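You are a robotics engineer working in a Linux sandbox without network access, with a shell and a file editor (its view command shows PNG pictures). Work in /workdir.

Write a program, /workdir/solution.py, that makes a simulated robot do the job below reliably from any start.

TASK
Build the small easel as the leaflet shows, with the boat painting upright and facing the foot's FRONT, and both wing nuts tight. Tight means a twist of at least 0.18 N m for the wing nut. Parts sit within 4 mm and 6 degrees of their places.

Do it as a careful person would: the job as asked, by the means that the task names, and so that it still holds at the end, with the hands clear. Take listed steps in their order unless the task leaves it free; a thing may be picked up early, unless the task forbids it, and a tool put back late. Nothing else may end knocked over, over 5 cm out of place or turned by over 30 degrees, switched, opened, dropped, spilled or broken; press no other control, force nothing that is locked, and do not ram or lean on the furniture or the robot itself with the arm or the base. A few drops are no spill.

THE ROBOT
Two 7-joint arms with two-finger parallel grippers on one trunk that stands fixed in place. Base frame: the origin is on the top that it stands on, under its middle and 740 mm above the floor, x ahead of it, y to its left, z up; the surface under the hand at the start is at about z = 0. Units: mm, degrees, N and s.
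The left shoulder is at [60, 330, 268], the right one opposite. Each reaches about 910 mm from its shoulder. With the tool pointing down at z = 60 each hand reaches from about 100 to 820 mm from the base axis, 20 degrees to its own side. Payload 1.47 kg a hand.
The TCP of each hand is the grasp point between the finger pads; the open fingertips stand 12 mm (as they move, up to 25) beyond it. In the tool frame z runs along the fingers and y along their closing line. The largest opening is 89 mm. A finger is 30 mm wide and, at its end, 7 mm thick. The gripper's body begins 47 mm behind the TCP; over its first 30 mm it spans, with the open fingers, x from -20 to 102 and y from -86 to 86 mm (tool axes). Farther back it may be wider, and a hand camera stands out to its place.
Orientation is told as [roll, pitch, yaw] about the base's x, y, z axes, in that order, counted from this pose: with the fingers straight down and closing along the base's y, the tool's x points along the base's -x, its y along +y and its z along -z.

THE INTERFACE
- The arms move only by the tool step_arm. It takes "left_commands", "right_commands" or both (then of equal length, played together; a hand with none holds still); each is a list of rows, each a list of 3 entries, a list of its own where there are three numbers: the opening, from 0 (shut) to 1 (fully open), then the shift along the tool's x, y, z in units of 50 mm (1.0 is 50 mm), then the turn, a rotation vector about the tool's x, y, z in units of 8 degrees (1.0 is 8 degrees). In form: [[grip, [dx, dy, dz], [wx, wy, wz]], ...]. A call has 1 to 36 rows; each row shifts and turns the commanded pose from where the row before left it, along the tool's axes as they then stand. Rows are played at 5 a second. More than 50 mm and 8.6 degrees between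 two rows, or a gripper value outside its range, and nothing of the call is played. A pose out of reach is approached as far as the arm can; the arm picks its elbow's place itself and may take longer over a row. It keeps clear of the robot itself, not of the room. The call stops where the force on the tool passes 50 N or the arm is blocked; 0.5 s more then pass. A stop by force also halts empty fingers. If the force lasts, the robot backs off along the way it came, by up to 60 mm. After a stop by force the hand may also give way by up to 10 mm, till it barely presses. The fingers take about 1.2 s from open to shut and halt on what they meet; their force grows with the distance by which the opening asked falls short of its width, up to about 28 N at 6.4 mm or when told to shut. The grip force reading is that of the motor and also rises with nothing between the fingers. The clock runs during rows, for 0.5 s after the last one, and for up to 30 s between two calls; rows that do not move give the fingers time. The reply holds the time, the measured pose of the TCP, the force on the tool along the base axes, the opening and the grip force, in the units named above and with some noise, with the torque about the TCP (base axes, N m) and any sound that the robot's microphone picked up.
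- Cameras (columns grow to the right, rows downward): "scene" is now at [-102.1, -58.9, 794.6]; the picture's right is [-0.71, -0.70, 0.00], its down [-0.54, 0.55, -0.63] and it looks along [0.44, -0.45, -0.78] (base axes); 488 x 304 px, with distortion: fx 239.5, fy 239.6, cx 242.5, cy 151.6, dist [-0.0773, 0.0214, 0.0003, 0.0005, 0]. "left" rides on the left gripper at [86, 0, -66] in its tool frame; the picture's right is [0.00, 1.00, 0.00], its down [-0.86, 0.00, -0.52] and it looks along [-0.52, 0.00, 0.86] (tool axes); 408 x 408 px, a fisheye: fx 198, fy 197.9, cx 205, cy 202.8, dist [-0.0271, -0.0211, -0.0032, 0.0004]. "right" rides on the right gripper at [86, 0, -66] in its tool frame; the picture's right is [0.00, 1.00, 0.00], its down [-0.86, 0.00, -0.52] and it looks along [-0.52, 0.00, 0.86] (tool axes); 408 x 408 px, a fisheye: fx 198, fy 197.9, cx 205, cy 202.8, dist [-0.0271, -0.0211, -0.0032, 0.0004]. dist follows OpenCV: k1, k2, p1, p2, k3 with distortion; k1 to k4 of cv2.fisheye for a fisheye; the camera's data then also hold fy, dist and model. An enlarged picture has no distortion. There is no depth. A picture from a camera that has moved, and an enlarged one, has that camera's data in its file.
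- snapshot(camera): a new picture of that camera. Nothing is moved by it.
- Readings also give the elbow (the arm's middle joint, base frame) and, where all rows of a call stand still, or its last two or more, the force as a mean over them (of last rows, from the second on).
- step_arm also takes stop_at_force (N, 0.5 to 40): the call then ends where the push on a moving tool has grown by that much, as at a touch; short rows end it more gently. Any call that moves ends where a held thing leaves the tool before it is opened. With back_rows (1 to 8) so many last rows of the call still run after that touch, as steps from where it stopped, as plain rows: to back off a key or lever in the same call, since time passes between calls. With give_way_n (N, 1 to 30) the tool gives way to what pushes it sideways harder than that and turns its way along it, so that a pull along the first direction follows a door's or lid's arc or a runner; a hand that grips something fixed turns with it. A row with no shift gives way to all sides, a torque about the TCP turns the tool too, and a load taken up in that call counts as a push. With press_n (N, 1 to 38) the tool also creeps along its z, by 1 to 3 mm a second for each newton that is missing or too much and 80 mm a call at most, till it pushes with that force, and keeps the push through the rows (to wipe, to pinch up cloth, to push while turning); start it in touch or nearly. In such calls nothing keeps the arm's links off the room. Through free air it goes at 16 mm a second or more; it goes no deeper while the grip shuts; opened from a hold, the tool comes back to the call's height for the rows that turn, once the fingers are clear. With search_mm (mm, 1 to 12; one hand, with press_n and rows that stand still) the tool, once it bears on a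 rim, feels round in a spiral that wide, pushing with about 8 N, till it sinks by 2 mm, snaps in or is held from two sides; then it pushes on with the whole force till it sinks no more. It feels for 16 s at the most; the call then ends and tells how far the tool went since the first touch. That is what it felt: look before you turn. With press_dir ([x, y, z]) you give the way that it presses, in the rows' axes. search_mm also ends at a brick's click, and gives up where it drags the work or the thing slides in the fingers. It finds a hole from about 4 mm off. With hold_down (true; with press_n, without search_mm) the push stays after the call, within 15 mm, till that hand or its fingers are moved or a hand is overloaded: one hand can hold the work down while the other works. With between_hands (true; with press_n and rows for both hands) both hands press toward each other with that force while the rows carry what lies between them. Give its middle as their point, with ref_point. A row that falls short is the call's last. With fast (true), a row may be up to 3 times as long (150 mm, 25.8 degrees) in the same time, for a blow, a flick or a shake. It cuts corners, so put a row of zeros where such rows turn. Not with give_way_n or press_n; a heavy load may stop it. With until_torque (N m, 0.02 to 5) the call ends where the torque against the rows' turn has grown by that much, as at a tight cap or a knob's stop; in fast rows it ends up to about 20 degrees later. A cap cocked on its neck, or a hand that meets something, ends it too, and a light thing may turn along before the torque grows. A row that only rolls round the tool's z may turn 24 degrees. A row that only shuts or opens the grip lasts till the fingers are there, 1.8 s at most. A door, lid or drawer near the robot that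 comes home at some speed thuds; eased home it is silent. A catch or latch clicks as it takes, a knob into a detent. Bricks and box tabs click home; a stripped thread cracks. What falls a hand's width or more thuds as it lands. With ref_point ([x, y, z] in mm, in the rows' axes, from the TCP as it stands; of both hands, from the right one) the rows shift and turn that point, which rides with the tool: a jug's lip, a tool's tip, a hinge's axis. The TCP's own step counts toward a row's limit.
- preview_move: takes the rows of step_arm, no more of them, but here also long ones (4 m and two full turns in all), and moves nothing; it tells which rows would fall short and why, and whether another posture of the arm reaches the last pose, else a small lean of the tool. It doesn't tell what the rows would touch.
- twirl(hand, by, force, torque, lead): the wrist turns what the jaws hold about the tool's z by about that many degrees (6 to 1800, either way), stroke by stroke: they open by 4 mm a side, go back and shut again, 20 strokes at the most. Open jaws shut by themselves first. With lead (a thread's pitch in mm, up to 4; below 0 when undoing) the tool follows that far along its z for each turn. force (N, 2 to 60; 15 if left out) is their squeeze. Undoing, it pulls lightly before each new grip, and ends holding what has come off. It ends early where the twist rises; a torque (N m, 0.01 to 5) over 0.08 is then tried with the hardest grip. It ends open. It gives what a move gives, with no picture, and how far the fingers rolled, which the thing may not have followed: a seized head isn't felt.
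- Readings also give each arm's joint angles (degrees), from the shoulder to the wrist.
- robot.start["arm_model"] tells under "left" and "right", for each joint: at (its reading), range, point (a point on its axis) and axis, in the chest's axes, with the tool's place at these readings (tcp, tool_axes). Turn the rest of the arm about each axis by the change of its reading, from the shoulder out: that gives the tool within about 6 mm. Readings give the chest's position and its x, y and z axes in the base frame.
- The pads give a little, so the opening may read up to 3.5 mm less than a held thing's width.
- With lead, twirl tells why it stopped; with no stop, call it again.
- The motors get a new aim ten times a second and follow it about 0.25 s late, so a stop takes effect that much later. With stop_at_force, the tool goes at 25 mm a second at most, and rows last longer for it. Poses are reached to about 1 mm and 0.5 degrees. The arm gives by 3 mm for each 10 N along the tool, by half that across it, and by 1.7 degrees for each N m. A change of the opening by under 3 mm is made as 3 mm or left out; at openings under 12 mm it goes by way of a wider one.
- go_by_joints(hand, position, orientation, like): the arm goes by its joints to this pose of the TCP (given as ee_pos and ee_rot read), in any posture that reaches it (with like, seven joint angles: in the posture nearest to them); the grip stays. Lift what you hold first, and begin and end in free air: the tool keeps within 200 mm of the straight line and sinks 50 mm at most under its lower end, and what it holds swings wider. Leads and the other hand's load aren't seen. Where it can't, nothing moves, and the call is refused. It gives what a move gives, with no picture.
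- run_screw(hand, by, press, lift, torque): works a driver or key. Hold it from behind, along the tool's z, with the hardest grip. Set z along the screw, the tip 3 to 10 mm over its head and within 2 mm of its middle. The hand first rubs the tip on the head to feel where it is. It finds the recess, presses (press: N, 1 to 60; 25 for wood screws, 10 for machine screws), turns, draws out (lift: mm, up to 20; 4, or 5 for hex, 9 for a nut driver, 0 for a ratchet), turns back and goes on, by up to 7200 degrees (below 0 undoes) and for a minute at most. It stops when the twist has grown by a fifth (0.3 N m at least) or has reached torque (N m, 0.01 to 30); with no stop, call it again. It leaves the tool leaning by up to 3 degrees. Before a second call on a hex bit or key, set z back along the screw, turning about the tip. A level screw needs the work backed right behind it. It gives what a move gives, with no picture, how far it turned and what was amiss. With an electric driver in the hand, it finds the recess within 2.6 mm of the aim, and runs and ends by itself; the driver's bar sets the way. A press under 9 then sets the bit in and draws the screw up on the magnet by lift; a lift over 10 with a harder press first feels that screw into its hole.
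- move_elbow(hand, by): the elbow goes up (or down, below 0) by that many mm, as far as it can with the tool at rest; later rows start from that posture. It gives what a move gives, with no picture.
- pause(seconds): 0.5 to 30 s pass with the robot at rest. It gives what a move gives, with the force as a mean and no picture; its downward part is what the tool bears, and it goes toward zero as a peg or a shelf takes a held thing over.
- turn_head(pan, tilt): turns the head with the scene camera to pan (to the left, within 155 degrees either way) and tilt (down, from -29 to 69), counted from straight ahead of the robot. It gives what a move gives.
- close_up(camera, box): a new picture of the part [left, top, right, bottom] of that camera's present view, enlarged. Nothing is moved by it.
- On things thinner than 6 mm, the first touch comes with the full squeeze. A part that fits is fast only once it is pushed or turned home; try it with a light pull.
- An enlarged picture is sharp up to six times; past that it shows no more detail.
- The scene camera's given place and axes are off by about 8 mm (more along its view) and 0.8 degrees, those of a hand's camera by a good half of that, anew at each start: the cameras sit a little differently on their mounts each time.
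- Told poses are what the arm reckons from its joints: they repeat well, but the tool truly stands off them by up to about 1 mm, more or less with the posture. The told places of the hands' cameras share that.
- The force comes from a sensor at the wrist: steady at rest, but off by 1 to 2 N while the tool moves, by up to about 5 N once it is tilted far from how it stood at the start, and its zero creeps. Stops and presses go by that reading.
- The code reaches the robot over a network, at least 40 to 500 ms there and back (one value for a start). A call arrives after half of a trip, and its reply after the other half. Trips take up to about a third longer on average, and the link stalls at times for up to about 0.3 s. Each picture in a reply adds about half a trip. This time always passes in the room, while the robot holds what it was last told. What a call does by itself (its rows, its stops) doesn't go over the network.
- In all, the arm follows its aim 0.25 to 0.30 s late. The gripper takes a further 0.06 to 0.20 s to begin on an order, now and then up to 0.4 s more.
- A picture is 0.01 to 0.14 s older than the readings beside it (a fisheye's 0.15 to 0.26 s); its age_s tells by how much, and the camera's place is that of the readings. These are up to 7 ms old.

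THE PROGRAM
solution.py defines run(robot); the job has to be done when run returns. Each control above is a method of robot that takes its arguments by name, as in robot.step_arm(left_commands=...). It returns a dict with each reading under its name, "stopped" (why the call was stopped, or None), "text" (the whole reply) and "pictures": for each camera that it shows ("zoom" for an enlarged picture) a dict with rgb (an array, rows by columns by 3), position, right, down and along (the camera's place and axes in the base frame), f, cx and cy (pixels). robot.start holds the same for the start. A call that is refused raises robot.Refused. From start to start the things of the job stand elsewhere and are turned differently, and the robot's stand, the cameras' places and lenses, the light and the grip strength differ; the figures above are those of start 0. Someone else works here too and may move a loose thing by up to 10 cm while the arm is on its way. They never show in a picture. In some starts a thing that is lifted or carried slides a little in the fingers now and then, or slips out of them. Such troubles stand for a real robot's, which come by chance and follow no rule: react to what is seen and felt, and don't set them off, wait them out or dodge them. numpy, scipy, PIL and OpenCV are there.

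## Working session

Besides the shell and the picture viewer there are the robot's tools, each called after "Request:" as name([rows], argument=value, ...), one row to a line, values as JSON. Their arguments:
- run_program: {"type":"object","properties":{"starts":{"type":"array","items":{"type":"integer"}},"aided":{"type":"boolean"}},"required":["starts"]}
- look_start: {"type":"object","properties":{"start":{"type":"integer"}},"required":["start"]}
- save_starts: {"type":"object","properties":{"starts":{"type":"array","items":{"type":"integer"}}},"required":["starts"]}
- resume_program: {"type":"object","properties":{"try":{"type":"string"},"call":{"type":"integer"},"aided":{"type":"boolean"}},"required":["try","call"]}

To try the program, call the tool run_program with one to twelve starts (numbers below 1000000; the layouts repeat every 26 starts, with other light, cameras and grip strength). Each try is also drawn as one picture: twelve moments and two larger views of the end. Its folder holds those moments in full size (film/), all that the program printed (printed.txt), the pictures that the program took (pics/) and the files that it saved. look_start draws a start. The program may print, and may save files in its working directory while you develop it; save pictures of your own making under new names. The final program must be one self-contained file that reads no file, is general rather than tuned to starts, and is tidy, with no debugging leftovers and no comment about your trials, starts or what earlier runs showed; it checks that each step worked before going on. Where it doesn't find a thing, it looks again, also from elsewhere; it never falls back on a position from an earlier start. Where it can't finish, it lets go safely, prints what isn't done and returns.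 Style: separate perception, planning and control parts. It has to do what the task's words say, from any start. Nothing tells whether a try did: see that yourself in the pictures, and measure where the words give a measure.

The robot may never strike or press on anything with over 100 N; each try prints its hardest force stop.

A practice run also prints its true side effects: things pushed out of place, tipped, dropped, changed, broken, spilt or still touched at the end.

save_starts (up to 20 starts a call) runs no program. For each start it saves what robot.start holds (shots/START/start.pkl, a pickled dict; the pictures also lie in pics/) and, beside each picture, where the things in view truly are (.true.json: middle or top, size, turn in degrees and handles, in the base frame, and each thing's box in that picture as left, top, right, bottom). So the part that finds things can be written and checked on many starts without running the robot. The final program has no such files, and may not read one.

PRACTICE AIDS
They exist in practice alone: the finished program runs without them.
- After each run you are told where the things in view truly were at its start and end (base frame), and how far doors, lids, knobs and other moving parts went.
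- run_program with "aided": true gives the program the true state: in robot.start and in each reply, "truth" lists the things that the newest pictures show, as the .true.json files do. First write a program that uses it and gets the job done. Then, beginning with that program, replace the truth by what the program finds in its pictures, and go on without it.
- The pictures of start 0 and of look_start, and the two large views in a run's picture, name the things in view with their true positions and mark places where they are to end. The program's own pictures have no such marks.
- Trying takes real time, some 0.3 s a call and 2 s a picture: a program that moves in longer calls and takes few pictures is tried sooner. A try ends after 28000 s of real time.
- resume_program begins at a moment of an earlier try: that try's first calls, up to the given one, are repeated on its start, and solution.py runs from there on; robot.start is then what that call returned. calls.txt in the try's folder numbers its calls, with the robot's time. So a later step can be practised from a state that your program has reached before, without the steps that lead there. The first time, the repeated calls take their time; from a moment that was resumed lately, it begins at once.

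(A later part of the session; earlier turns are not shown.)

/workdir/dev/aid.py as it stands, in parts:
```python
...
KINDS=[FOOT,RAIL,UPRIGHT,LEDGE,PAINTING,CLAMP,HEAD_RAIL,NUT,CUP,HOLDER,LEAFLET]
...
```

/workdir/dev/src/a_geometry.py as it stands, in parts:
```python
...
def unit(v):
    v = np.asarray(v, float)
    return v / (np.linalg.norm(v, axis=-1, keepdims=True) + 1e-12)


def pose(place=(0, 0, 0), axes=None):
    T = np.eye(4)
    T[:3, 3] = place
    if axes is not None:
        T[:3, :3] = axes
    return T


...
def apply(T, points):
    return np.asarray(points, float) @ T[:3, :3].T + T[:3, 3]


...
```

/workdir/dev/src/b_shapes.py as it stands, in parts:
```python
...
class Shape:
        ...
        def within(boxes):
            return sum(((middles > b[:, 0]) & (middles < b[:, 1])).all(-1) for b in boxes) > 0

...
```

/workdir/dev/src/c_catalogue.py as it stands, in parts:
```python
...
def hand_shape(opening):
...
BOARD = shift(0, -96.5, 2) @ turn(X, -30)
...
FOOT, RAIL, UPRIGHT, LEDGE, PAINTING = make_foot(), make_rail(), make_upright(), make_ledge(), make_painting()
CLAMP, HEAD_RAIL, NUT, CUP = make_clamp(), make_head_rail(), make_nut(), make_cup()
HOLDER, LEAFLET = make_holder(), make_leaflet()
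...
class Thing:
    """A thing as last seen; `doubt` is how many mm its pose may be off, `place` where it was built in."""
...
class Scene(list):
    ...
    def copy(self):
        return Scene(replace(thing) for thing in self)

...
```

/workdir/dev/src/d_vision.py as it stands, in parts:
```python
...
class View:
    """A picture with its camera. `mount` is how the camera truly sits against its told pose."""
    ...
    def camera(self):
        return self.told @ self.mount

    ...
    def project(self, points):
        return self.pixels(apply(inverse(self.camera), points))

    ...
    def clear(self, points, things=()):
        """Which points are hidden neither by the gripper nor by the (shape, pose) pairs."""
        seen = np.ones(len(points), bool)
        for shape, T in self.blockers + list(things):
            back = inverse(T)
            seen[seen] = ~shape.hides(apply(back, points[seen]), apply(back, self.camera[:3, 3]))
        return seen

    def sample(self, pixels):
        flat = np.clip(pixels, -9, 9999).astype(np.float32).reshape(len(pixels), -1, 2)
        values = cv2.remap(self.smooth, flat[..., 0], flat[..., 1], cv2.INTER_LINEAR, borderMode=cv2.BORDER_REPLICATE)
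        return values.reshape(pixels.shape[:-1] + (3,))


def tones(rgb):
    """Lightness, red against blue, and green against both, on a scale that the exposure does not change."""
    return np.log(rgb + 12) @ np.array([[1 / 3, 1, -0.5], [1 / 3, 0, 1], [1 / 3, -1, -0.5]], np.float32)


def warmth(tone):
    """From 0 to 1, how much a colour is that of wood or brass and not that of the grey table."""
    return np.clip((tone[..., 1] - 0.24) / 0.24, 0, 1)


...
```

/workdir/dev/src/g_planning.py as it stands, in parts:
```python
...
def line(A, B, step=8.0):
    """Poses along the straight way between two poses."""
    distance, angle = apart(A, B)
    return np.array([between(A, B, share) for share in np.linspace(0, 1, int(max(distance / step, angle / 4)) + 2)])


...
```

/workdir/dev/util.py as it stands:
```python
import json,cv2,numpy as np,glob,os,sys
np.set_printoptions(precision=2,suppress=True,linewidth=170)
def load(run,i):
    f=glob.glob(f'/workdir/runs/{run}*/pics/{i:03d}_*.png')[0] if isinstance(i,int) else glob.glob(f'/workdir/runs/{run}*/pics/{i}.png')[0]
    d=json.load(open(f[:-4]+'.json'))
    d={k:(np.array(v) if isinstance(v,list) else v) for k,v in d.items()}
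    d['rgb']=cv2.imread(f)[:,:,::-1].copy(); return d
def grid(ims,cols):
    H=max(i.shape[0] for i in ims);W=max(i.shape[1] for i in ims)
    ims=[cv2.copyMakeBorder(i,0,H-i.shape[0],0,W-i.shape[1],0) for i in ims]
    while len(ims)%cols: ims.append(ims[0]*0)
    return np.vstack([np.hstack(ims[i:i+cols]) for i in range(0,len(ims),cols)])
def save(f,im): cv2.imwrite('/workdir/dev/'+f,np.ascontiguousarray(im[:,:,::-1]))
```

Request:
run_program(starts=[27,54,81,108,31,58,85,113,36,63,90,117], aided=true)

```text
start 27: the program ran to its end; ended at 145 s after 123 calls; force stops 0; side effects: none; picture: runs/042_start27/film.png
truly, at the start (base frame, mm): easel foot middle [516.0, -183.0, 22.0], turned -104.0 degrees; notched back rail middle [436.0, 148.0, 13.0], turned -39.0 degrees; easel upright middle [612.0, -310.0, 7.0], turned 134.0 degrees; dipper cup middle [122.0, -108.0, 16.0], turned -108.0 degrees; easel upright middle [671.0, -333.0, 7.0], turned 138.0 degrees; dipper cup middle [146.0, 152.0, 16.0], turned 93.0 degrees; easel ledge middle [749.0, -395.0, 11.0], turned -150.0 degrees; small boat painting middle [264.0, -117.0, 68.0], turned 99.0 degrees; canvas clamp middle [446.0, -22.0, 11.0], turned -137.0 degrees; head rail middle [340.0, 43.0, 6.0], turned -122.0 degrees; wing nut middle [263.0, 156.0, 11.0], turned -145.0 degrees; wing nut middle [259.0, 84.0, 9.0], turned -137.0 degrees; leaflet middle [395.0, -489.0, 133.0], turned 136.0 degrees; canvas holder middle [264.0, -117.0, 15.0], turned 99.0 degrees
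truly, at the end (base frame, mm): easel foot middle [516.0, -183.0, 22.0], turned -104.0 degrees; notched back rail middle [436.0, 148.0, 13.0], turned -39.0 degrees; easel upright middle [612.0, -310.0, 7.0], turned 134.0 degrees; dipper cup middle [122.0, -108.0, 16.0], turned -108.0 degrees; easel upright middle [671.0, -333.0, 7.0], turned 138.0 degrees; dipper cup middle [146.0, 152.0, 16.0], turned 93.0 degrees; easel ledge middle [749.0, -395.0, 11.0], turned -150.0 degrees; small boat painting middle [264.0, -117.0, 68.0], turned 99.0 degrees; canvas clamp middle [446.0, -22.0, 11.0], turned -137.0 degrees; head rail middle [340.0, 43.0, 6.0], turned -122.0 degrees; wing nut middle [263.0, 156.0, 11.0], turned -145.0 degrees; wing nut middle [259.0, 84.0, 9.0], turned -137.0 degrees; leaflet middle [395.0, -489.0, 133.0], turned 136.0 degrees; canvas holder middle [264.0, -117.0, 15.0], turned 99.0 degrees
14
calib 7 [ 2.75  1.39  1.75  0.13  0.22 -0.21 -0.8   0.44 -0.39 -0.05  0.05 -0.02] [0.7 0.3 0.2 0.6 0.3 0.6 0.4] [np.float64(0.98), np.float64(0.98), np.float64(0.93), np.float64(0.95), np.float64(0.95), np.float64(0.93), np.float64(0.92)]

start 54: the program ran to its end; ended at 108 s after 116 calls; force stops 0; side effects: none; picture: runs/042_start54/film.png
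truly, at the start (base frame, mm): easel foot middle [462.0, -218.0, 22.0], turned 146.0 degrees; notched back rail middle [445.0, 101.0, 13.0], turned 134.0 degrees; easel upright middle [643.0, -253.0, 7.0], turned 130.0 degrees; dipper cup middle [236.0, 176.0, 16.0], turned 131.0 degrees; easel upright middle [669.0, -309.0, 7.0], turned 133.0 degrees; dipper cup middle [128.0, -48.0, 16.0], turned -88.0 degrees; easel ledge middle [679.0, -408.0, 11.0], turned -138.0 degrees; small boat painting middle [233.0, -158.0, 68.0], turned 159.0 degrees; canvas clamp middle [364.0, -23.0, 11.0], turned -161.0 degrees; head rail middle [162.0, 51.0, 6.0], turned 145.0 degrees; wing nut middle [308.0, 71.0, 11.0], turned 171.0 degrees; wing nut middle [279.0, 121.0, 11.0], turned -142.0 degrees; leaflet middle [387.0, -536.0, 133.0], turned 142.0 degrees; canvas holder middle [233.0, -158.0, 15.0], turned 159.0 degrees
truly, at the end (base frame, mm): easel foot middle [462.0, -218.0, 22.0], turned 146.0 degrees; notched back rail middle [445.0, 101.0, 13.0], turned 134.0 degrees; easel upright middle [643.0, -253.0, 7.0], turned 130.0 degrees; dipper cup middle [236.0, 176.0, 16.0], turned 131.0 degrees; easel upright middle [669.0, -309.0, 7.0], turned 133.0 degrees; dipper cup middle [128.0, -48.0, 16.0], turned -88.0 degrees; easel ledge middle [679.0, -408.0, 11.0], turned -138.0 degrees; small boat painting middle [233.0, -158.0, 68.0], turned 159.0 degrees; canvas clamp middle [364.0, -23.0, 11.0], turned -161.0 degrees; head rail middle [162.0, 51.0, 6.0], turned 145.0 degrees; wing nut middle [308.0, 71.0, 11.0], turned 171.0 degrees; wing nut middle [279.0, 121.0, 11.0], turned -142.0 degrees; leaflet middle [387.0, -536.0, 133.0], turned 142.0 degrees; canvas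 holder middle [233.0, -158.0, 15.0], turned 159.0 degrees
14
calib 7 [ 4.23  3.05 10.91 -0.59  0.52  0.09  0.76 -0.1  -0.17  0.09 -0.    0.08] [0.2 0.3 0.3 0.5 0.4 0.4 0.4] [np.float64(0.95), np.float64(0.94), np.float64(1.0), np.float64(0.96), np.float64(0.97), np.float64(0.89), np.float64(0.97)]

start 81: the program ran to its end; ended at 126 s after 116 calls; force stops 0; side effects: none; picture: runs/042_start81/film.png
truly, at the start (base frame, mm): easel foot middle [566.0, -396.0, 22.0], turned 153.0 degrees; notched back rail middle [414.0, -114.0, 13.0], turned -143.0 degrees; easel upright middle [704.0, -473.0, 7.0], turned 132.0 degrees; dipper cup middle [243.0, -57.0, 16.0], turned -161.0 degrees; easel upright middle [741.0, -522.0, 7.0], turned 137.0 degrees; dipper cup middle [356.0, 79.0, 16.0], turned 128.0 degrees; easel ledge middle [797.0, -653.0, 11.0], turned 78.0 degrees; small boat painting middle [360.0, -324.0, 68.0], turned 97.0 degrees; canvas clamp middle [520.0, -208.0, 11.0], turned -140.0 degrees; head rail middle [492.0, -122.0, 6.0], turned -141.0 degrees; wing nut middle [329.0, -38.0, 11.0], turned -125.0 degrees; wing nut middle [444.0, 5.0, 11.0], turned -123.0 degrees; canvas holder middle [360.0, -324.0, 15.0], turned 97.0 degrees; leaflet middle [450.0, -654.0, 133.0], turned 135.0 degrees
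truly, at the end (base frame, mm): easel foot middle [566.0, -396.0, 22.0], turned 153.0 degrees; notched back rail middle [414.0, -114.0, 13.0], turned -143.0 degrees; easel upright middle [704.0, -473.0, 7.0], turned 132.0 degrees; dipper cup middle [243.0, -57.0, 16.0], turned -161.0 degrees; easel upright middle [741.0, -522.0, 7.0], turned 137.0 degrees; dipper cup middle [356.0, 79.0, 16.0], turned 128.0 degrees; easel ledge middle [797.0, -653.0, 11.0], turned 78.0 degrees; small boat painting middle [360.0, -324.0, 68.0], turned 97.0 degrees; canvas clamp middle [520.0, -208.0, 11.0], turned -140.0 degrees; head rail middle [492.0, -122.0, 6.0], turned -141.0 degrees; wing nut middle [329.0, -38.0, 11.0], turned -125.0 degrees; wing nut middle [444.0, 5.0, 11.0], turned -123.0 degrees; canvas holder middle [360.0, -324.0, 15.0], turned 97.0 degrees; leaflet middle [450.0, -654.0, 133.0], turned 135.0 degrees
14
calib 7 [-3.81  5.5   0.53  0.33 -0.13 -0.44  0.21  0.17 -0.18  0.08  0.04 -0.61] [0.3 0.4 0.3 0.6 0.3 0.5 0.2] [np.float64(0.92), np.float64(0.93), np.float64(0.99), np.float64(0.95), np.float64(0.95), np.float64(0.9), np.float64(0.98)]

start 108: the program ran to its end; ended at 121 s after 116 calls; force stops 0; side effects: none; picture: runs/042_start108/film.png
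truly, at the start (base frame, mm): easel foot middle [622.0, -226.0, 22.0], turned 150.0 degrees; notched back rail middle [167.0, -131.0, 13.0], turned 43.0 degrees; easel upright middle [700.0, -360.0, 7.0], turned 134.0 degrees; dipper cup middle [256.0, 34.0, 16.0], turned -97.0 degrees; easel upright middle [739.0, -390.0, 7.0], turned 135.0 degrees; dipper cup middle [427.0, -250.0, 16.0], turned -89.0 degrees; easel ledge middle [830.0, -479.0, 11.0], turned -169.0 degrees; small boat painting middle [317.0, -178.0, 68.0], turned 138.0 degrees; canvas clamp middle [505.0, -99.0, 11.0], turned -143.0 degrees; head rail middle [442.0, -8.0, 6.0], turned -162.0 degrees; wing nut middle [377.0, 98.0, 9.0], turned -58.0 degrees; wing nut middle [318.0, 24.0, 11.0], turned -136.0 degrees; leaflet middle [386.0, -552.0, 133.0], turned 142.0 degrees; canvas holder middle [317.0, -178.0, 15.0], turned 138.0 degrees
truly, at the end (base frame, mm): easel foot middle [622.0, -226.0, 22.0], turned 150.0 degrees; notched back rail middle [167.0, -131.0, 13.0], turned 43.0 degrees; easel upright middle [700.0, -360.0, 7.0], turned 134.0 degrees; dipper cup middle [256.0, 34.0, 16.0], turned -97.0 degrees; easel upright middle [739.0, -390.0, 7.0], turned 135.0 degrees; dipper cup middle [427.0, -250.0, 16.0], turned -89.0 degrees; easel ledge middle [830.0, -479.0, 11.0], turned -169.0 degrees; small boat painting middle [317.0, -178.0, 68.0], turned 138.0 degrees; canvas clamp middle [505.0, -99.0, 11.0], turned -143.0 degrees; head rail middle [442.0, -8.0, 6.0], turned -162.0 degrees; wing nut middle [377.0, 98.0, 9.0], turned -58.0 degrees; wing nut middle [318.0, 24.0, 11.0], turned -136.0 degrees; canvas holder middle [317.0, -178.0, 15.0], turned 138.0 degrees
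14
calib 7 [-0.7  -0.69  6.82 -0.46 -0.44 -0.33 -0.56 -0.39  0.5   0.01 -0.02  0.48] [0.4 0.3 0.3 0.4 0.9 0.2 0.5] [np.float64(0.96), np.float64(0.94), np.float64(0.97), np.float64(0.97), np.float64(0.97), np.float64(0.91), np.float64(0.9)]

start 31: the program ran to its end; ended at 129 s after 123 calls; force stops 0; side effects: none; picture: runs/042_start31/film.png
truly, at the start (base frame, mm): easel foot middle [629.0, -244.0, 22.0], turned -167.0 degrees; notched back rail middle [465.0, -4.0, 13.0], turned -131.0 degrees; easel upright middle [674.0, -458.0, 7.0], turned 136.0 degrees; dipper cup middle [290.0, -34.0, 16.0], turned 116.0 degrees; easel upright middle [788.0, -421.0, 7.0], turned 134.0 degrees; dipper cup middle [341.0, 98.0, 16.0], turned -28.0 degrees; easel ledge middle [830.0, -541.0, 11.0], turned 24.0 degrees; small boat painting middle [375.0, -197.0, 68.0], turned 120.0 degrees; canvas clamp middle [527.0, -125.0, 11.0], turned -135.0 degrees; head rail middle [493.0, -80.0, 6.0], turned -138.0 degrees; wing nut middle [437.0, 66.0, 11.0], turned -172.0 degrees; wing nut middle [348.0, -77.0, 11.0], turned -105.0 degrees; canvas holder middle [375.0, -197.0, 15.0], turned 120.0 degrees; leaflet middle [442.0, -596.0, 133.0], turned 139.0 degrees
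truly, at the end (base frame, mm): easel foot middle [629.0, -244.0, 22.0], turned -167.0 degrees; notched back rail middle [465.0, -4.0, 13.0], turned -131.0 degrees; easel upright middle [674.0, -458.0, 7.0], turned 136.0 degrees; dipper cup middle [290.0, -34.0, 16.0], turned 116.0 degrees; easel upright middle [788.0, -421.0, 7.0], turned 134.0 degrees; dipper cup middle [341.0, 98.0, 16.0], turned -28.0 degrees; easel ledge middle [830.0, -541.0, 11.0], turned 24.0 degrees; small boat painting middle [375.0, -197.0, 68.0], turned 120.0 degrees; canvas clamp middle [527.0, -125.0, 11.0], turned -135.0 degrees; head rail middle [493.0, -80.0, 6.0], turned -138.0 degrees; wing nut middle [437.0, 66.0, 11.0], turned -172.0 degrees; wing nut middle [348.0, -77.0, 11.0], turned -105.0 degrees; canvas holder middle [375.0, -197.0, 15.0], turned 120.0 degrees
14
calib 7 [-1.33 -0.47 -2.07  0.16  0.3   0.3   0.1   0.88 -0.31  0.1   0.01  0.46] [0.7 0.8 0.4 0.6 0.5 0.7 0.4] [np.float64(0.98), np.float64(0.92), np.float64(0.98), np.float64(0.97), np.float64(0.95), np.float64(0.91), np.float64(0.96)]

start 58: the program ran to its end; ended at 122 s after 117 calls; force stops 0; side effects: none; picture: runs/042_start58/film.png
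truly, at the start (base frame, mm): easel foot middle [566.0, -290.0, 22.0], turned 128.0 degrees; notched back rail middle [521.0, -124.0, 13.0], turned -128.0 degrees; easel upright middle [685.0, -357.0, 7.0], turned 135.0 degrees; dipper cup middle [129.0, -125.0, 16.0], turned 137.0 degrees; easel upright middle [753.0, -435.0, 7.0], turned 121.0 degrees; dipper cup middle [205.0, -42.0, 16.0], turned -99.0 degrees; easel ledge middle [832.0, -495.0, 11.0], turned 41.0 degrees; small boat painting middle [318.0, -175.0, 68.0], turned 147.0 degrees; canvas clamp middle [486.0, -75.0, 11.0], turned -136.0 degrees; head rail middle [446.0, -5.0, 6.0], turned -152.0 degrees; wing nut middle [386.0, 94.0, 9.0], turned 62.0 degrees; wing nut middle [296.0, 26.0, 9.0], turned 45.0 degrees; leaflet middle [468.0, -502.0, 133.0], turned 133.0 degrees; canvas holder middle [318.0, -175.0, 15.0], turned 147.0 degrees
truly, at the end (base frame, mm): easel foot middle [566.0, -290.0, 22.0], turned 128.0 degrees; notched back rail middle [521.0, -124.0, 13.0], turned -128.0 degrees; easel upright middle [685.0, -357.0, 7.0], turned 135.0 degrees; dipper cup middle [129.0, -125.0, 16.0], turned 137.0 degrees; easel upright middle [753.0, -435.0, 7.0], turned 121.0 degrees; dipper cup middle [205.0, -42.0, 16.0], turned -99.0 degrees; easel ledge middle [832.0, -495.0, 11.0], turned 41.0 degrees; small boat painting middle [318.0, -175.0, 68.0], turned 147.0 degrees; canvas clamp middle [486.0, -75.0, 11.0], turned -136.0 degrees; head rail middle [446.0, -5.0, 6.0], turned -152.0 degrees; wing nut middle [386.0, 94.0, 9.0], turned 62.0 degrees; wing nut middle [296.0, 26.0, 9.0], turned 45.0 degrees; leaflet middle [468.0, -502.0, 133.0], turned 133.0 degrees; canvas holder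 middle [318.0, -175.0, 15.0], turned 147.0 degrees
14
calib 7 [ -0.89   0.28 -10.02  -0.08  -0.08   0.3    0.54   0.76  -0.19  -0.    -0.05   0.22] [0.4 0.3 0.3 0.1 0.4 0.3 0.2] [np.float64(0.91), np.float64(0.93), np.float64(0.97), np.float64(0.96), np.float64(0.95), np.float64(0.91), np.float64(0.93)]

start 85: the program ran to its end; ended at 162 s after 118 calls; force stops 0; side effects: none; picture: runs/042_start85/film.png
truly, at the start (base frame, mm): easel foot middle [551.0, -260.0, 22.0], turned 136.0 degrees; notched back rail middle [394.0, -6.0, 13.0], turned -127.0 degrees; easel upright middle [698.0, -296.0, 7.0], turned 136.0 degrees; dipper cup middle [499.0, 0.0, 16.0], turned -67.0 degrees; easel upright middle [720.0, -377.0, 7.0], turned 148.0 degrees; dipper cup middle [471.0, -362.0, 16.0], turned -11.0 degrees; easel ledge middle [732.0, -517.0, 11.0], turned -125.0 degrees; small boat painting middle [296.0, -157.0, 68.0], turned 163.0 degrees; canvas clamp middle [666.0, -135.0, 11.0], turned -48.0 degrees; head rail middle [482.0, -157.0, 6.0], turned -133.0 degrees; wing nut middle [396.0, 84.0, 11.0], turned -171.0 degrees; wing nut middle [320.0, 44.0, 9.0], turned -86.0 degrees; leaflet middle [370.0, -564.0, 133.0], turned 129.0 degrees; canvas holder middle [296.0, -157.0, 15.0], turned 163.0 degrees
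truly, at the end (base frame, mm): easel foot middle [551.0, -260.0, 22.0], turned 136.0 degrees; notched back rail middle [394.0, -6.0, 13.0], turned -127.0 degrees; easel upright middle [698.0, -296.0, 7.0], turned 136.0 degrees; dipper cup middle [499.0, 0.0, 16.0], turned -67.0 degrees; easel upright middle [720.0, -377.0, 7.0], turned 148.0 degrees; dipper cup middle [471.0, -362.0, 16.0], turned -11.0 degrees; easel ledge middle [732.0, -517.0, 11.0], turned -125.0 degrees; small boat painting middle [296.0, -157.0, 68.0], turned 163.0 degrees; canvas clamp middle [666.0, -135.0, 11.0], turned -48.0 degrees; head rail middle [482.0, -157.0, 6.0], turned -133.0 degrees; wing nut middle [396.0, 84.0, 11.0], turned -171.0 degrees; wing nut middle [320.0, 44.0, 9.0], turned -86.0 degrees; canvas holder middle [296.0, -157.0, 15.0], turned 163.0 degrees; leaflet middle [370.0, -564.0, 133.0], turned 129.0 degrees
14
calib 7 [-2.07  0.92 -3.09  0.07 -0.24  0.07  0.72  0.11  0.24  0.05 -0.01  0.09] [0.3 0.5 0.3 0.2 0.2 0.3 0.2] [np.float64(0.95), np.float64(0.94), np.float64(0.96), np.float64(0.99), np.float64(0.97), np.float64(0.92), np.float64(0.95)]

start 113: the program ran to its end; ended at 170 s after 120 calls; force stops 0; side effects: none; picture: runs/042_start113/film.png
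truly, at the start (base frame, mm): easel foot middle [599.0, -232.0, 22.0], turned 158.0 degrees; notched back rail middle [421.0, 5.0, 13.0], turned -136.0 degrees; easel upright middle [676.0, -383.0, 7.0], turned 137.0 degrees; dipper cup middle [303.0, 71.0, 16.0], turned 40.0 degrees; easel upright middle [736.0, -395.0, 7.0], turned 135.0 degrees; dipper cup middle [99.0, -89.0, 16.0], turned 17.0 degrees; easel ledge middle [784.0, -510.0, 11.0], turned -110.0 degrees; small boat painting middle [296.0, -165.0, 68.0], turned 104.0 degrees; canvas clamp middle [487.0, -91.0, 11.0], turned -127.0 degrees; head rail middle [432.0, -37.0, 6.0], turned -135.0 degrees; wing nut middle [418.0, 86.0, 11.0], turned -133.0 degrees; wing nut middle [231.0, -20.0, 11.0], turned -121.0 degrees; leaflet middle [406.0, -508.0, 133.0], turned 130.0 degrees; canvas holder middle [296.0, -165.0, 15.0], turned 104.0 degrees
truly, at the end (base frame, mm): easel foot middle [599.0, -232.0, 22.0], turned 158.0 degrees; notched back rail middle [421.0, 5.0, 13.0], turned -136.0 degrees; easel upright middle [676.0, -383.0, 7.0], turned 137.0 degrees; dipper cup middle [303.0, 71.0, 16.0], turned 40.0 degrees; easel upright middle [736.0, -395.0, 7.0], turned 135.0 degrees; dipper cup middle [99.0, -89.0, 16.0], turned 17.0 degrees; easel ledge middle [784.0, -510.0, 11.0], turned -110.0 degrees; small boat painting middle [296.0, -165.0, 68.0], turned 104.0 degrees; canvas clamp middle [487.0, -91.0, 11.0], turned -127.0 degrees; head rail middle [432.0, -37.0, 6.0], turned -135.0 degrees; wing nut middle [418.0, 86.0, 11.0], turned -133.0 degrees; wing nut middle [231.0, -20.0, 11.0], turned -121.0 degrees; canvas holder middle [296.0, -165.0, 15.0], turned 104.0 degrees; leaflet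 middle [406.0, -508.0, 133.0], turned 130.0 degrees
14
calib 7 [ 0.01  3.82  3.8  -0.38 -0.27  0.02 -0.68  0.41 -0.11 -0.04 -0.03  0.64] [0.2 0.5 0.2 0.4 0.9 0.9 0.6] [np.float64(0.92), np.float64(0.93), np.float64(0.97), np.float64(0.97), np.float64(0.96), np.float64(0.9), np.float64(0.91)]

start 36: the program ran to its end; ended at 145 s after 118 calls; force stops 0; side effects: none; picture: runs/042_start36/film.png
truly, at the start (base frame, mm): easel foot middle [597.0, -270.0, 22.0], turned 137.0 degrees; notched back rail middle [426.0, 33.0, 13.0], turned -136.0 degrees; easel upright middle [682.0, -361.0, 7.0], turned 133.0 degrees; dipper cup middle [194.0, -61.0, 16.0], turned -174.0 degrees; easel upright middle [746.0, -374.0, 7.0], turned 137.0 degrees; dipper cup middle [289.0, 148.0, 16.0], turned -172.0 degrees; easel ledge middle [817.0, -467.0, 11.0], turned -113.0 degrees; small boat painting middle [287.0, -175.0, 68.0], turned 127.0 degrees; canvas clamp middle [473.0, -144.0, 11.0], turned -142.0 degrees; head rail middle [451.0, -46.0, 6.0], turned -149.0 degrees; wing nut middle [342.0, 110.0, 11.0], turned -122.0 degrees; wing nut middle [314.0, 33.0, 11.0], turned -103.0 degrees; leaflet middle [433.0, -497.0, 133.0], turned 131.0 degrees; canvas holder middle [287.0, -175.0, 15.0], turned 127.0 degrees
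truly, at the end (base frame, mm): easel foot middle [597.0, -270.0, 22.0], turned 137.0 degrees; notched back rail middle [426.0, 33.0, 13.0], turned -136.0 degrees; easel upright middle [682.0, -361.0, 7.0], turned 133.0 degrees; dipper cup middle [194.0, -61.0, 16.0], turned -174.0 degrees; easel upright middle [746.0, -374.0, 7.0], turned 137.0 degrees; dipper cup middle [289.0, 148.0, 16.0], turned -172.0 degrees; easel ledge middle [817.0, -467.0, 11.0], turned -113.0 degrees; small boat painting middle [287.0, -175.0, 68.0], turned 127.0 degrees; canvas clamp middle [473.0, -144.0, 11.0], turned -142.0 degrees; head rail middle [451.0, -46.0, 6.0], turned -149.0 degrees; wing nut middle [342.0, 110.0, 11.0], turned -122.0 degrees; wing nut middle [314.0, 33.0, 11.0], turned -103.0 degrees; leaflet middle [433.0, -497.0, 133.0], turned 131.0 degrees; canvas holder middle [287.0, -175.0, 15.0], turned 127.0 degrees
14
calib 7 [-2.88 -3.95 -2.64 -0.04 -0.67  0.21 -0.43 -0.3  -1.35  0.09  0.01  0.4 ] [0.2 0.3 0.5 0.5 2.5 0.4 0.6] [np.float64(0.9), np.float64(0.93), np.float64(0.99), np.float64(0.97), np.float64(0.93), np.float64(0.91), np.float64(0.92)]

start 63: the program ran to its end; ended at 154 s after 119 calls; force stops 0; side effects: none; picture: runs/042_start63/film.png
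truly, at the start (base frame, mm): easel foot middle [617.0, -346.0, 22.0], turned 121.0 degrees; notched back rail middle [284.0, -128.0, 13.0], turned 118.0 degrees; easel upright middle [676.0, -510.0, 7.0], turned 135.0 degrees; dipper cup middle [174.0, -156.0, 16.0], turned 54.0 degrees; easel upright middle [785.0, -509.0, 7.0], turned 136.0 degrees; dipper cup middle [181.0, -391.0, 16.0], turned 154.0 degrees; easel ledge middle [762.0, -663.0, 11.0], turned -135.0 degrees; small boat painting middle [390.0, -380.0, 68.0], turned 135.0 degrees; canvas clamp middle [511.0, -209.0, 11.0], turned -144.0 degrees; head rail middle [457.0, -148.0, 6.0], turned -146.0 degrees; wing nut middle [422.0, -100.0, 11.0], turned -120.0 degrees; wing nut middle [388.0, -30.0, 11.0], turned -95.0 degrees; leaflet middle [368.0, -670.0, 133.0], turned 142.0 degrees; canvas holder middle [390.0, -380.0, 15.0], turned 135.0 degrees
truly, at the end (base frame, mm): easel foot middle [617.0, -346.0, 22.0], turned 121.0 degrees; notched back rail middle [284.0, -128.0, 13.0], turned 118.0 degrees; easel upright middle [676.0, -510.0, 7.0], turned 135.0 degrees; dipper cup middle [174.0, -156.0, 16.0], turned 54.0 degrees; easel upright middle [785.0, -509.0, 7.0], turned 136.0 degrees; dipper cup middle [181.0, -391.0, 16.0], turned 154.0 degrees; easel ledge middle [762.0, -663.0, 11.0], turned -135.0 degrees; small boat painting middle [390.0, -380.0, 68.0], turned 135.0 degrees; canvas clamp middle [511.0, -209.0, 11.0], turned -144.0 degrees; head rail middle [457.0, -148.0, 6.0], turned -146.0 degrees; wing nut middle [422.0, -100.0, 11.0], turned -120.0 degrees; wing nut middle [388.0, -30.0, 11.0], turned -95.0 degrees; canvas holder middle [390.0, -380.0, 15.0], turned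 135.0 degrees
14
calib 7 [ 2.93 -0.11  6.71 -0.06  0.28 -0.08  0.94 -0.39 -0.11  0.02 -0.07 -0.07] [0.5 0.3 0.6 0.3 0.2 0.4 0.9] [np.float64(0.92), np.float64(0.98), np.float64(0.97), np.float64(0.98), np.float64(0.97), np.float64(0.92), np.float64(0.94)]

start 90: the program ran to its end; ended at 115 s after 120 calls; force stops 0; side effects: none; picture: runs/042_start90/film.png
truly, at the start (base frame, mm): easel foot middle [586.0, -256.0, 22.0], turned 125.0 degrees; notched back rail middle [418.0, -46.0, 13.0], turned -119.0 degrees; easel upright middle [672.0, -379.0, 7.0], turned 133.0 degrees; dipper cup middle [158.0, -9.0, 16.0], turned -117.0 degrees; easel upright middle [757.0, -376.0, 7.0], turned 137.0 degrees; dipper cup middle [417.0, -337.0, 16.0], turned -33.0 degrees; easel ledge middle [783.0, -507.0, 11.0], turned -112.0 degrees; small boat painting middle [333.0, -175.0, 68.0], turned 150.0 degrees; canvas clamp middle [494.0, -91.0, 11.0], turned -142.0 degrees; head rail middle [738.0, -216.0, 6.0], turned 133.0 degrees; wing nut middle [408.0, 62.0, 9.0], turned -32.0 degrees; wing nut middle [265.0, -31.0, 9.0], turned -165.0 degrees; leaflet middle [401.0, -594.0, 133.0], turned 133.0 degrees; canvas holder middle [333.0, -175.0, 15.0], turned 150.0 degrees
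truly, at the end (base frame, mm): easel foot middle [586.0, -256.0, 22.0], turned 125.0 degrees; notched back rail middle [418.0, -46.0, 13.0], turned -119.0 degrees; easel upright middle [672.0, -379.0, 7.0], turned 133.0 degrees; dipper cup middle [158.0, -9.0, 16.0], turned -117.0 degrees; easel upright middle [757.0, -376.0, 7.0], turned 137.0 degrees; dipper cup middle [417.0, -337.0, 16.0], turned -33.0 degrees; easel ledge middle [783.0, -507.0, 11.0], turned -112.0 degrees; small boat painting middle [333.0, -175.0, 68.0], turned 150.0 degrees; canvas clamp middle [494.0, -91.0, 11.0], turned -142.0 degrees; head rail middle [738.0, -216.0, 6.0], turned 133.0 degrees; wing nut middle [408.0, 62.0, 9.0], turned -32.0 degrees; wing nut middle [265.0, -31.0, 9.0], turned -165.0 degrees; canvas holder middle [333.0, -175.0, 15.0], turned 150.0 degrees
14
calib 7 [ 0.61 -1.03 -2.6   0.12  0.4   0.    0.12  0.4  -0.21  0.07  0.04 -0.13] [0.5 0.3 0.5 0.4 1.3 1.4 0.3] [np.float64(0.91), np.float64(0.94), np.float64(0.96), np.float64(0.97), np.float64(0.96), np.float64(0.91), np.float64(0.94)]

start 117: the program ran to its end; ended at 143 s after 120 calls; force stops 0; side effects: none; picture: runs/042_start117/film.png
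truly, at the start (base frame, mm): easel foot middle [545.0, -270.0, 22.0], turned 159.0 degrees; notched back rail middle [217.0, -47.0, 13.0], turned -135.0 degrees; easel upright middle [683.0, -338.0, 7.0], turned 137.0 degrees; dipper cup middle [231.0, 48.0, 16.0], turned -90.0 degrees; easel upright middle [724.0, -384.0, 7.0], turned 131.0 degrees; dipper cup middle [178.0, 92.0, 16.0], turned -131.0 degrees; easel ledge middle [764.0, -537.0, 11.0], turned 70.0 degrees; small boat painting middle [292.0, -181.0, 68.0], turned 110.0 degrees; canvas clamp middle [468.0, -96.0, 11.0], turned -134.0 degrees; head rail middle [376.0, -35.0, 6.0], turned -120.0 degrees; wing nut middle [323.0, 81.0, 11.0], turned -138.0 degrees; wing nut middle [369.0, 59.0, 11.0], turned -130.0 degrees; leaflet middle [387.0, -548.0, 133.0], turned 127.0 degrees; canvas holder middle [292.0, -181.0, 15.0], turned 110.0 degrees
truly, at the end (base frame, mm): easel foot middle [545.0, -270.0, 22.0], turned 159.0 degrees; notched back rail middle [217.0, -47.0, 13.0], turned -135.0 degrees; easel upright middle [683.0, -338.0, 7.0], turned 137.0 degrees; dipper cup middle [231.0, 48.0, 16.0], turned -90.0 degrees; easel upright middle [724.0, -384.0, 7.0], turned 131.0 degrees; dipper cup middle [178.0, 92.0, 16.0], turned -131.0 degrees; easel ledge middle [764.0, -537.0, 11.0], turned 70.0 degrees; small boat painting middle [292.0, -181.0, 68.0], turned 110.0 degrees; canvas clamp middle [468.0, -96.0, 11.0], turned -134.0 degrees; head rail middle [376.0, -35.0, 6.0], turned -120.0 degrees; wing nut middle [323.0, 81.0, 11.0], turned -138.0 degrees; wing nut middle [369.0, 59.0, 11.0], turned -130.0 degrees; leaflet middle [387.0, -548.0, 133.0], turned 127.0 degrees; canvas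 holder middle [292.0, -181.0, 15.0], turned 110.0 degrees
14
calib 7 [-2.26 -2.72 -3.08  0.13 -0.43 -0.23  0.47 -1.28 -0.3   0.02 -0.   -0.68] [0.3 0.1 0.4 0.3 1.  0.5 0.6] [np.float64(0.91), np.float64(0.94), np.float64(0.98), np.float64(0.98), np.float64(0.96), np.float64(0.91), np.float64(0.99)]
```

```bash
cd /workdir/dev; cat >> lib.py <<'E'
def surveys(): return sorted(_g.glob('/workdir/runs/04[12]_*/survey.pkl'),key=lambda f:int(f.split('start')[1].split('/')[0])%26)
def survey(f,calibrated=False):
    d=pickle.load(open(f,'rb')); m=d['mount'] if calibrated else None
    V=lambda l:[View(p,m,[(hand_shape(89),T)]) for p,T in l]
    d['start']=int(f.split('start')[1].split('/')[0])
    d['inner']=V(d['inner'][-4:]); d['outer']=V(d['outer']); d['close']=[(KINDS[k],T,V(l)) for k,T,l in d['close']]
    d['things']=[Thing(KINDS[k],T) for k,T in d['things']]
    return d
E
cat > t.py <<'E'
from lib import *
C=3.
gx,gy=np.meshgrid(np.arange(950,0,-C),np.arange(300,-900,-C),indexing='ij')
rows=[]
for f in surveys()[1:14:6]:
    d=survey(f); P=np.stack([gx,gy,0*gx+12],-1); acc=[];W=[]
    for v in d['inner']:
        px=v.project(P); ok=v.within(px)
        c=P[::4,::4]; cl=cv2.resize(v.clear(c.reshape(-1,3)).reshape(c.shape[:2]).astype(np.float32),gx.shape[::-1])>.99
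        s=unit(v.camera[:3,3]-P)[...,2]
        acc.append(v.sample(px)); W.append(ok*cl*s**4)
    acc=np.array(acc);W=np.array(W)
    rgb=(acc*W[...,None]).sum(0)/(W.sum(0)[...,None]+1e-9)
    wm=(warmth(tones(acc))*W).sum(0)/(W.sum(0)+1e-9)
    best=np.take_along_axis(acc,W.argmax(0)[None,...,None],0)[0]
    rows+=[rgb.astype(np.uint8),best.astype(np.uint8),np.repeat((wm*255).astype(np.uint8)[...,None],3,2)]
save('m.png',cv2.resize(grid(rows,3),None,fx=1.25,fy=1.25))
E
python t.py
```

```text
(no output)
```

View /workdir/dev/m.png

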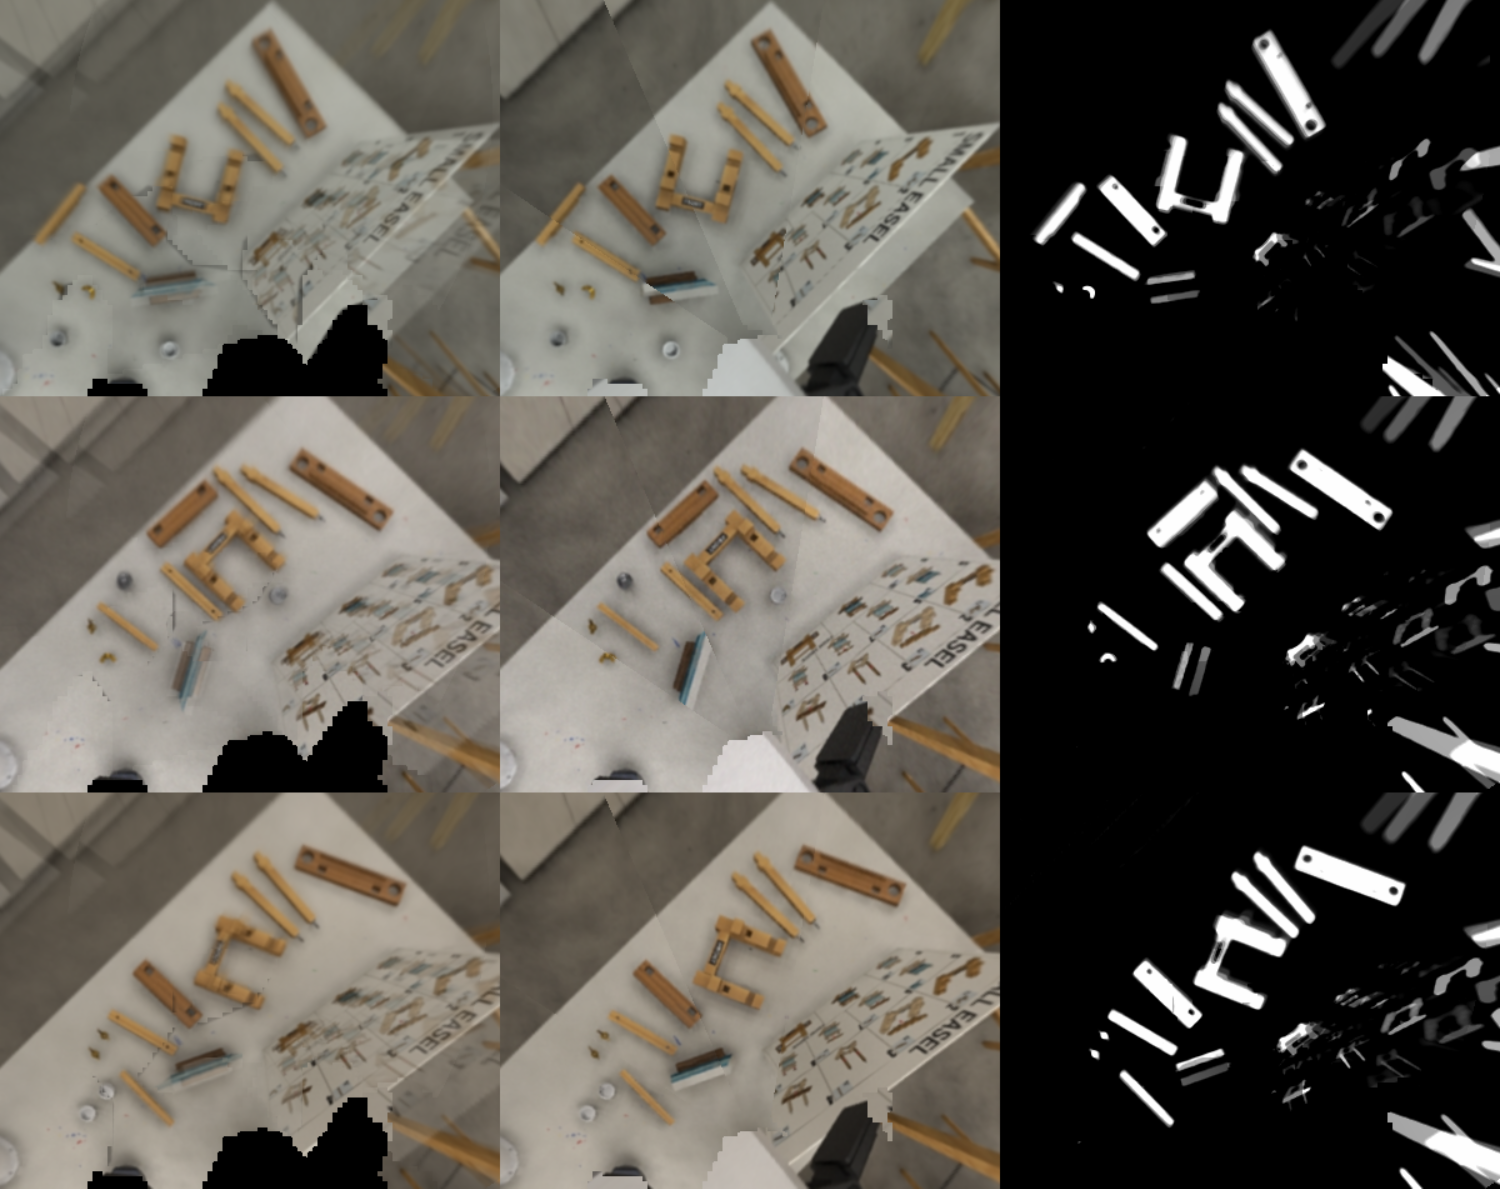

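```bash
cd /workdir/dev; cat > t.py <<'E'
from lib import *
ims=[]
for kind in (CUP,NUT,PAINTING):
  L=[]
  for f in surveys():
    d=survey(f)
    L+=[cv2.resize(vs[1].rgb,(200,200),interpolation=cv2.INTER_AREA) for k,T,vs in d['close'] if k is kind][:1 if kind is not CUP else 2]
  ims+=L[:16] if kind is CUP else L[:8]
save('m.png',grid(ims,8))
E
python t.py
```

```text
(no output)
```

View /workdir/dev/m.png

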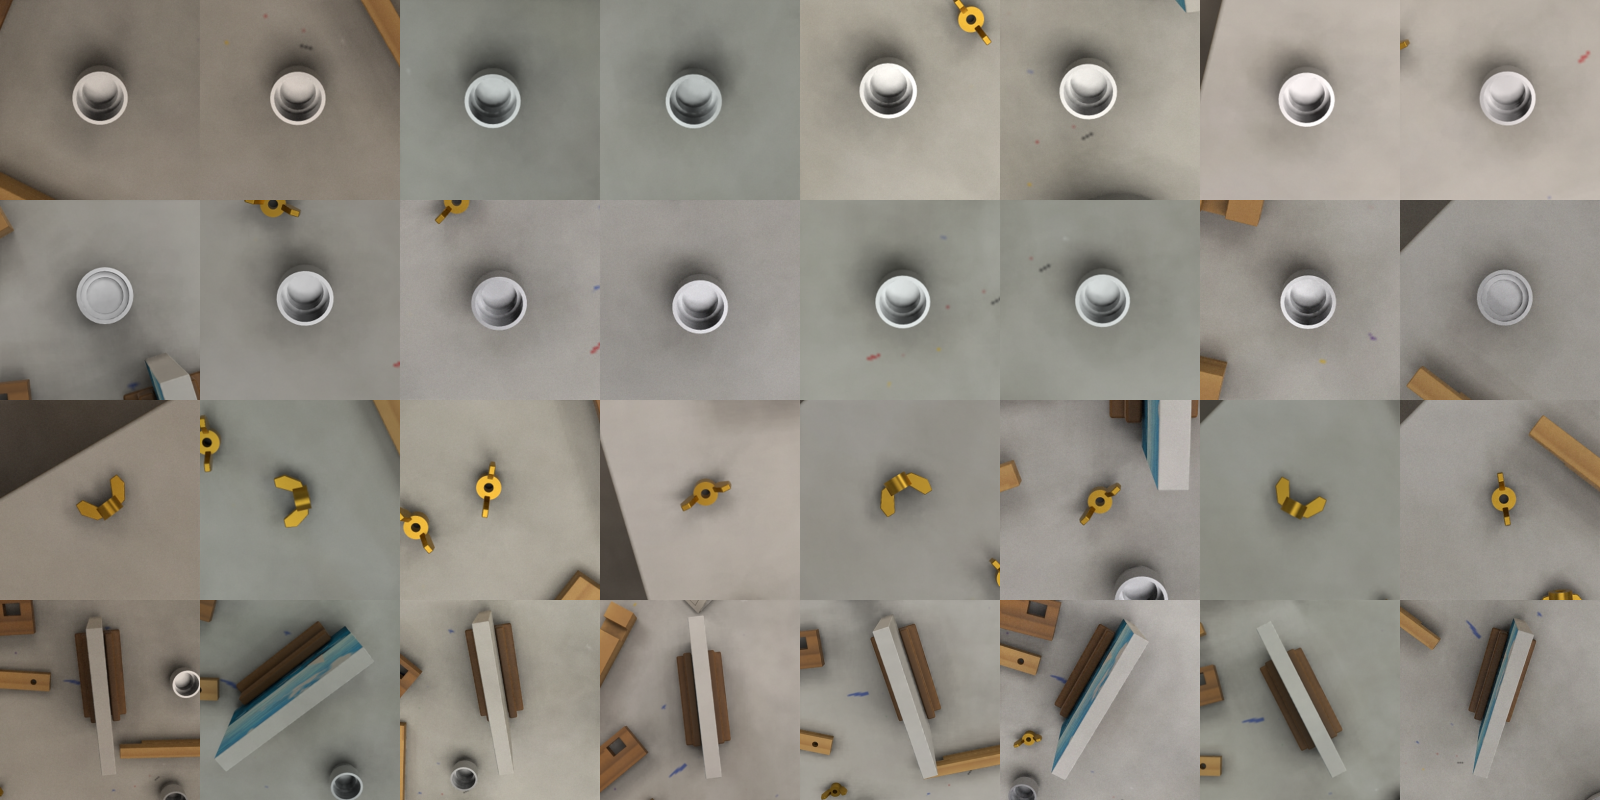

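```bash
cd /workdir/dev; cat > t.py <<'E'
from lib import *
u,w=np.meshgrid(np.arange(-240,240,1.),np.arange(330,-20,-1.))
P=np.stack([u,0*u,w],-1); ims=[]; inks=[]
def ink(v):
    L=tones(v.smooth)[...,0]; return np.clip((cv2.morphologyEx(L,cv2.MORPH_CLOSE,np.ones((31,31),np.uint8))-L-.1)/.4,0,1)
for f in surveys():
    d=survey(f,True); t=[t for t in d['things'] if t.kind is LEAFLET][0]; T=t.pose@BOARD
    vs=d['inner']+d['outer']+[vs[0] for k,_,vs in d['close']]
    W=apply(T,P); acc=0;ws=0;ik=0
    for v in vs:
        px=v.project(W); c=W[::5,::5]; ok=v.within(px)*(cv2.resize(v.clear(c.reshape(-1,3)).reshape(c.shape[:2]).astype(np.float32),u.shape[::-1])>.99)
        s=np.clip(unit(v.camera[:3,3]-W)@-T[:3,1],0,1)**2/np.linalg.norm(v.camera[:3,3]-W,axis=-1)**4*1e10*ok
        acc=acc+v.sample(px)*s[...,None]; ws=ws+s
        ik=ik+cv2.remap(ink(v),px[...,0].astype(np.float32),px[...,1].astype(np.float32),1)*s
    ims.append((acc/(ws[...,None]+1e-9)).astype(np.uint8)); inks.append(ik/(ws+1e-9))
m=np.repeat((np.mean(inks,0)*255).astype(np.uint8)[...,None],3,2).copy()
for x in range(-200,201,50): cv2.line(m,(x+240,340),(x+240,350),(255,0,0))
for z in range(0,301,50): cv2.line(m,(0,330-z),(10,330-z),(255,0,0))
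save('m.png',grid([ims[0],ims[5],m],3))
E
python t.py
```

```text
(no output)
```

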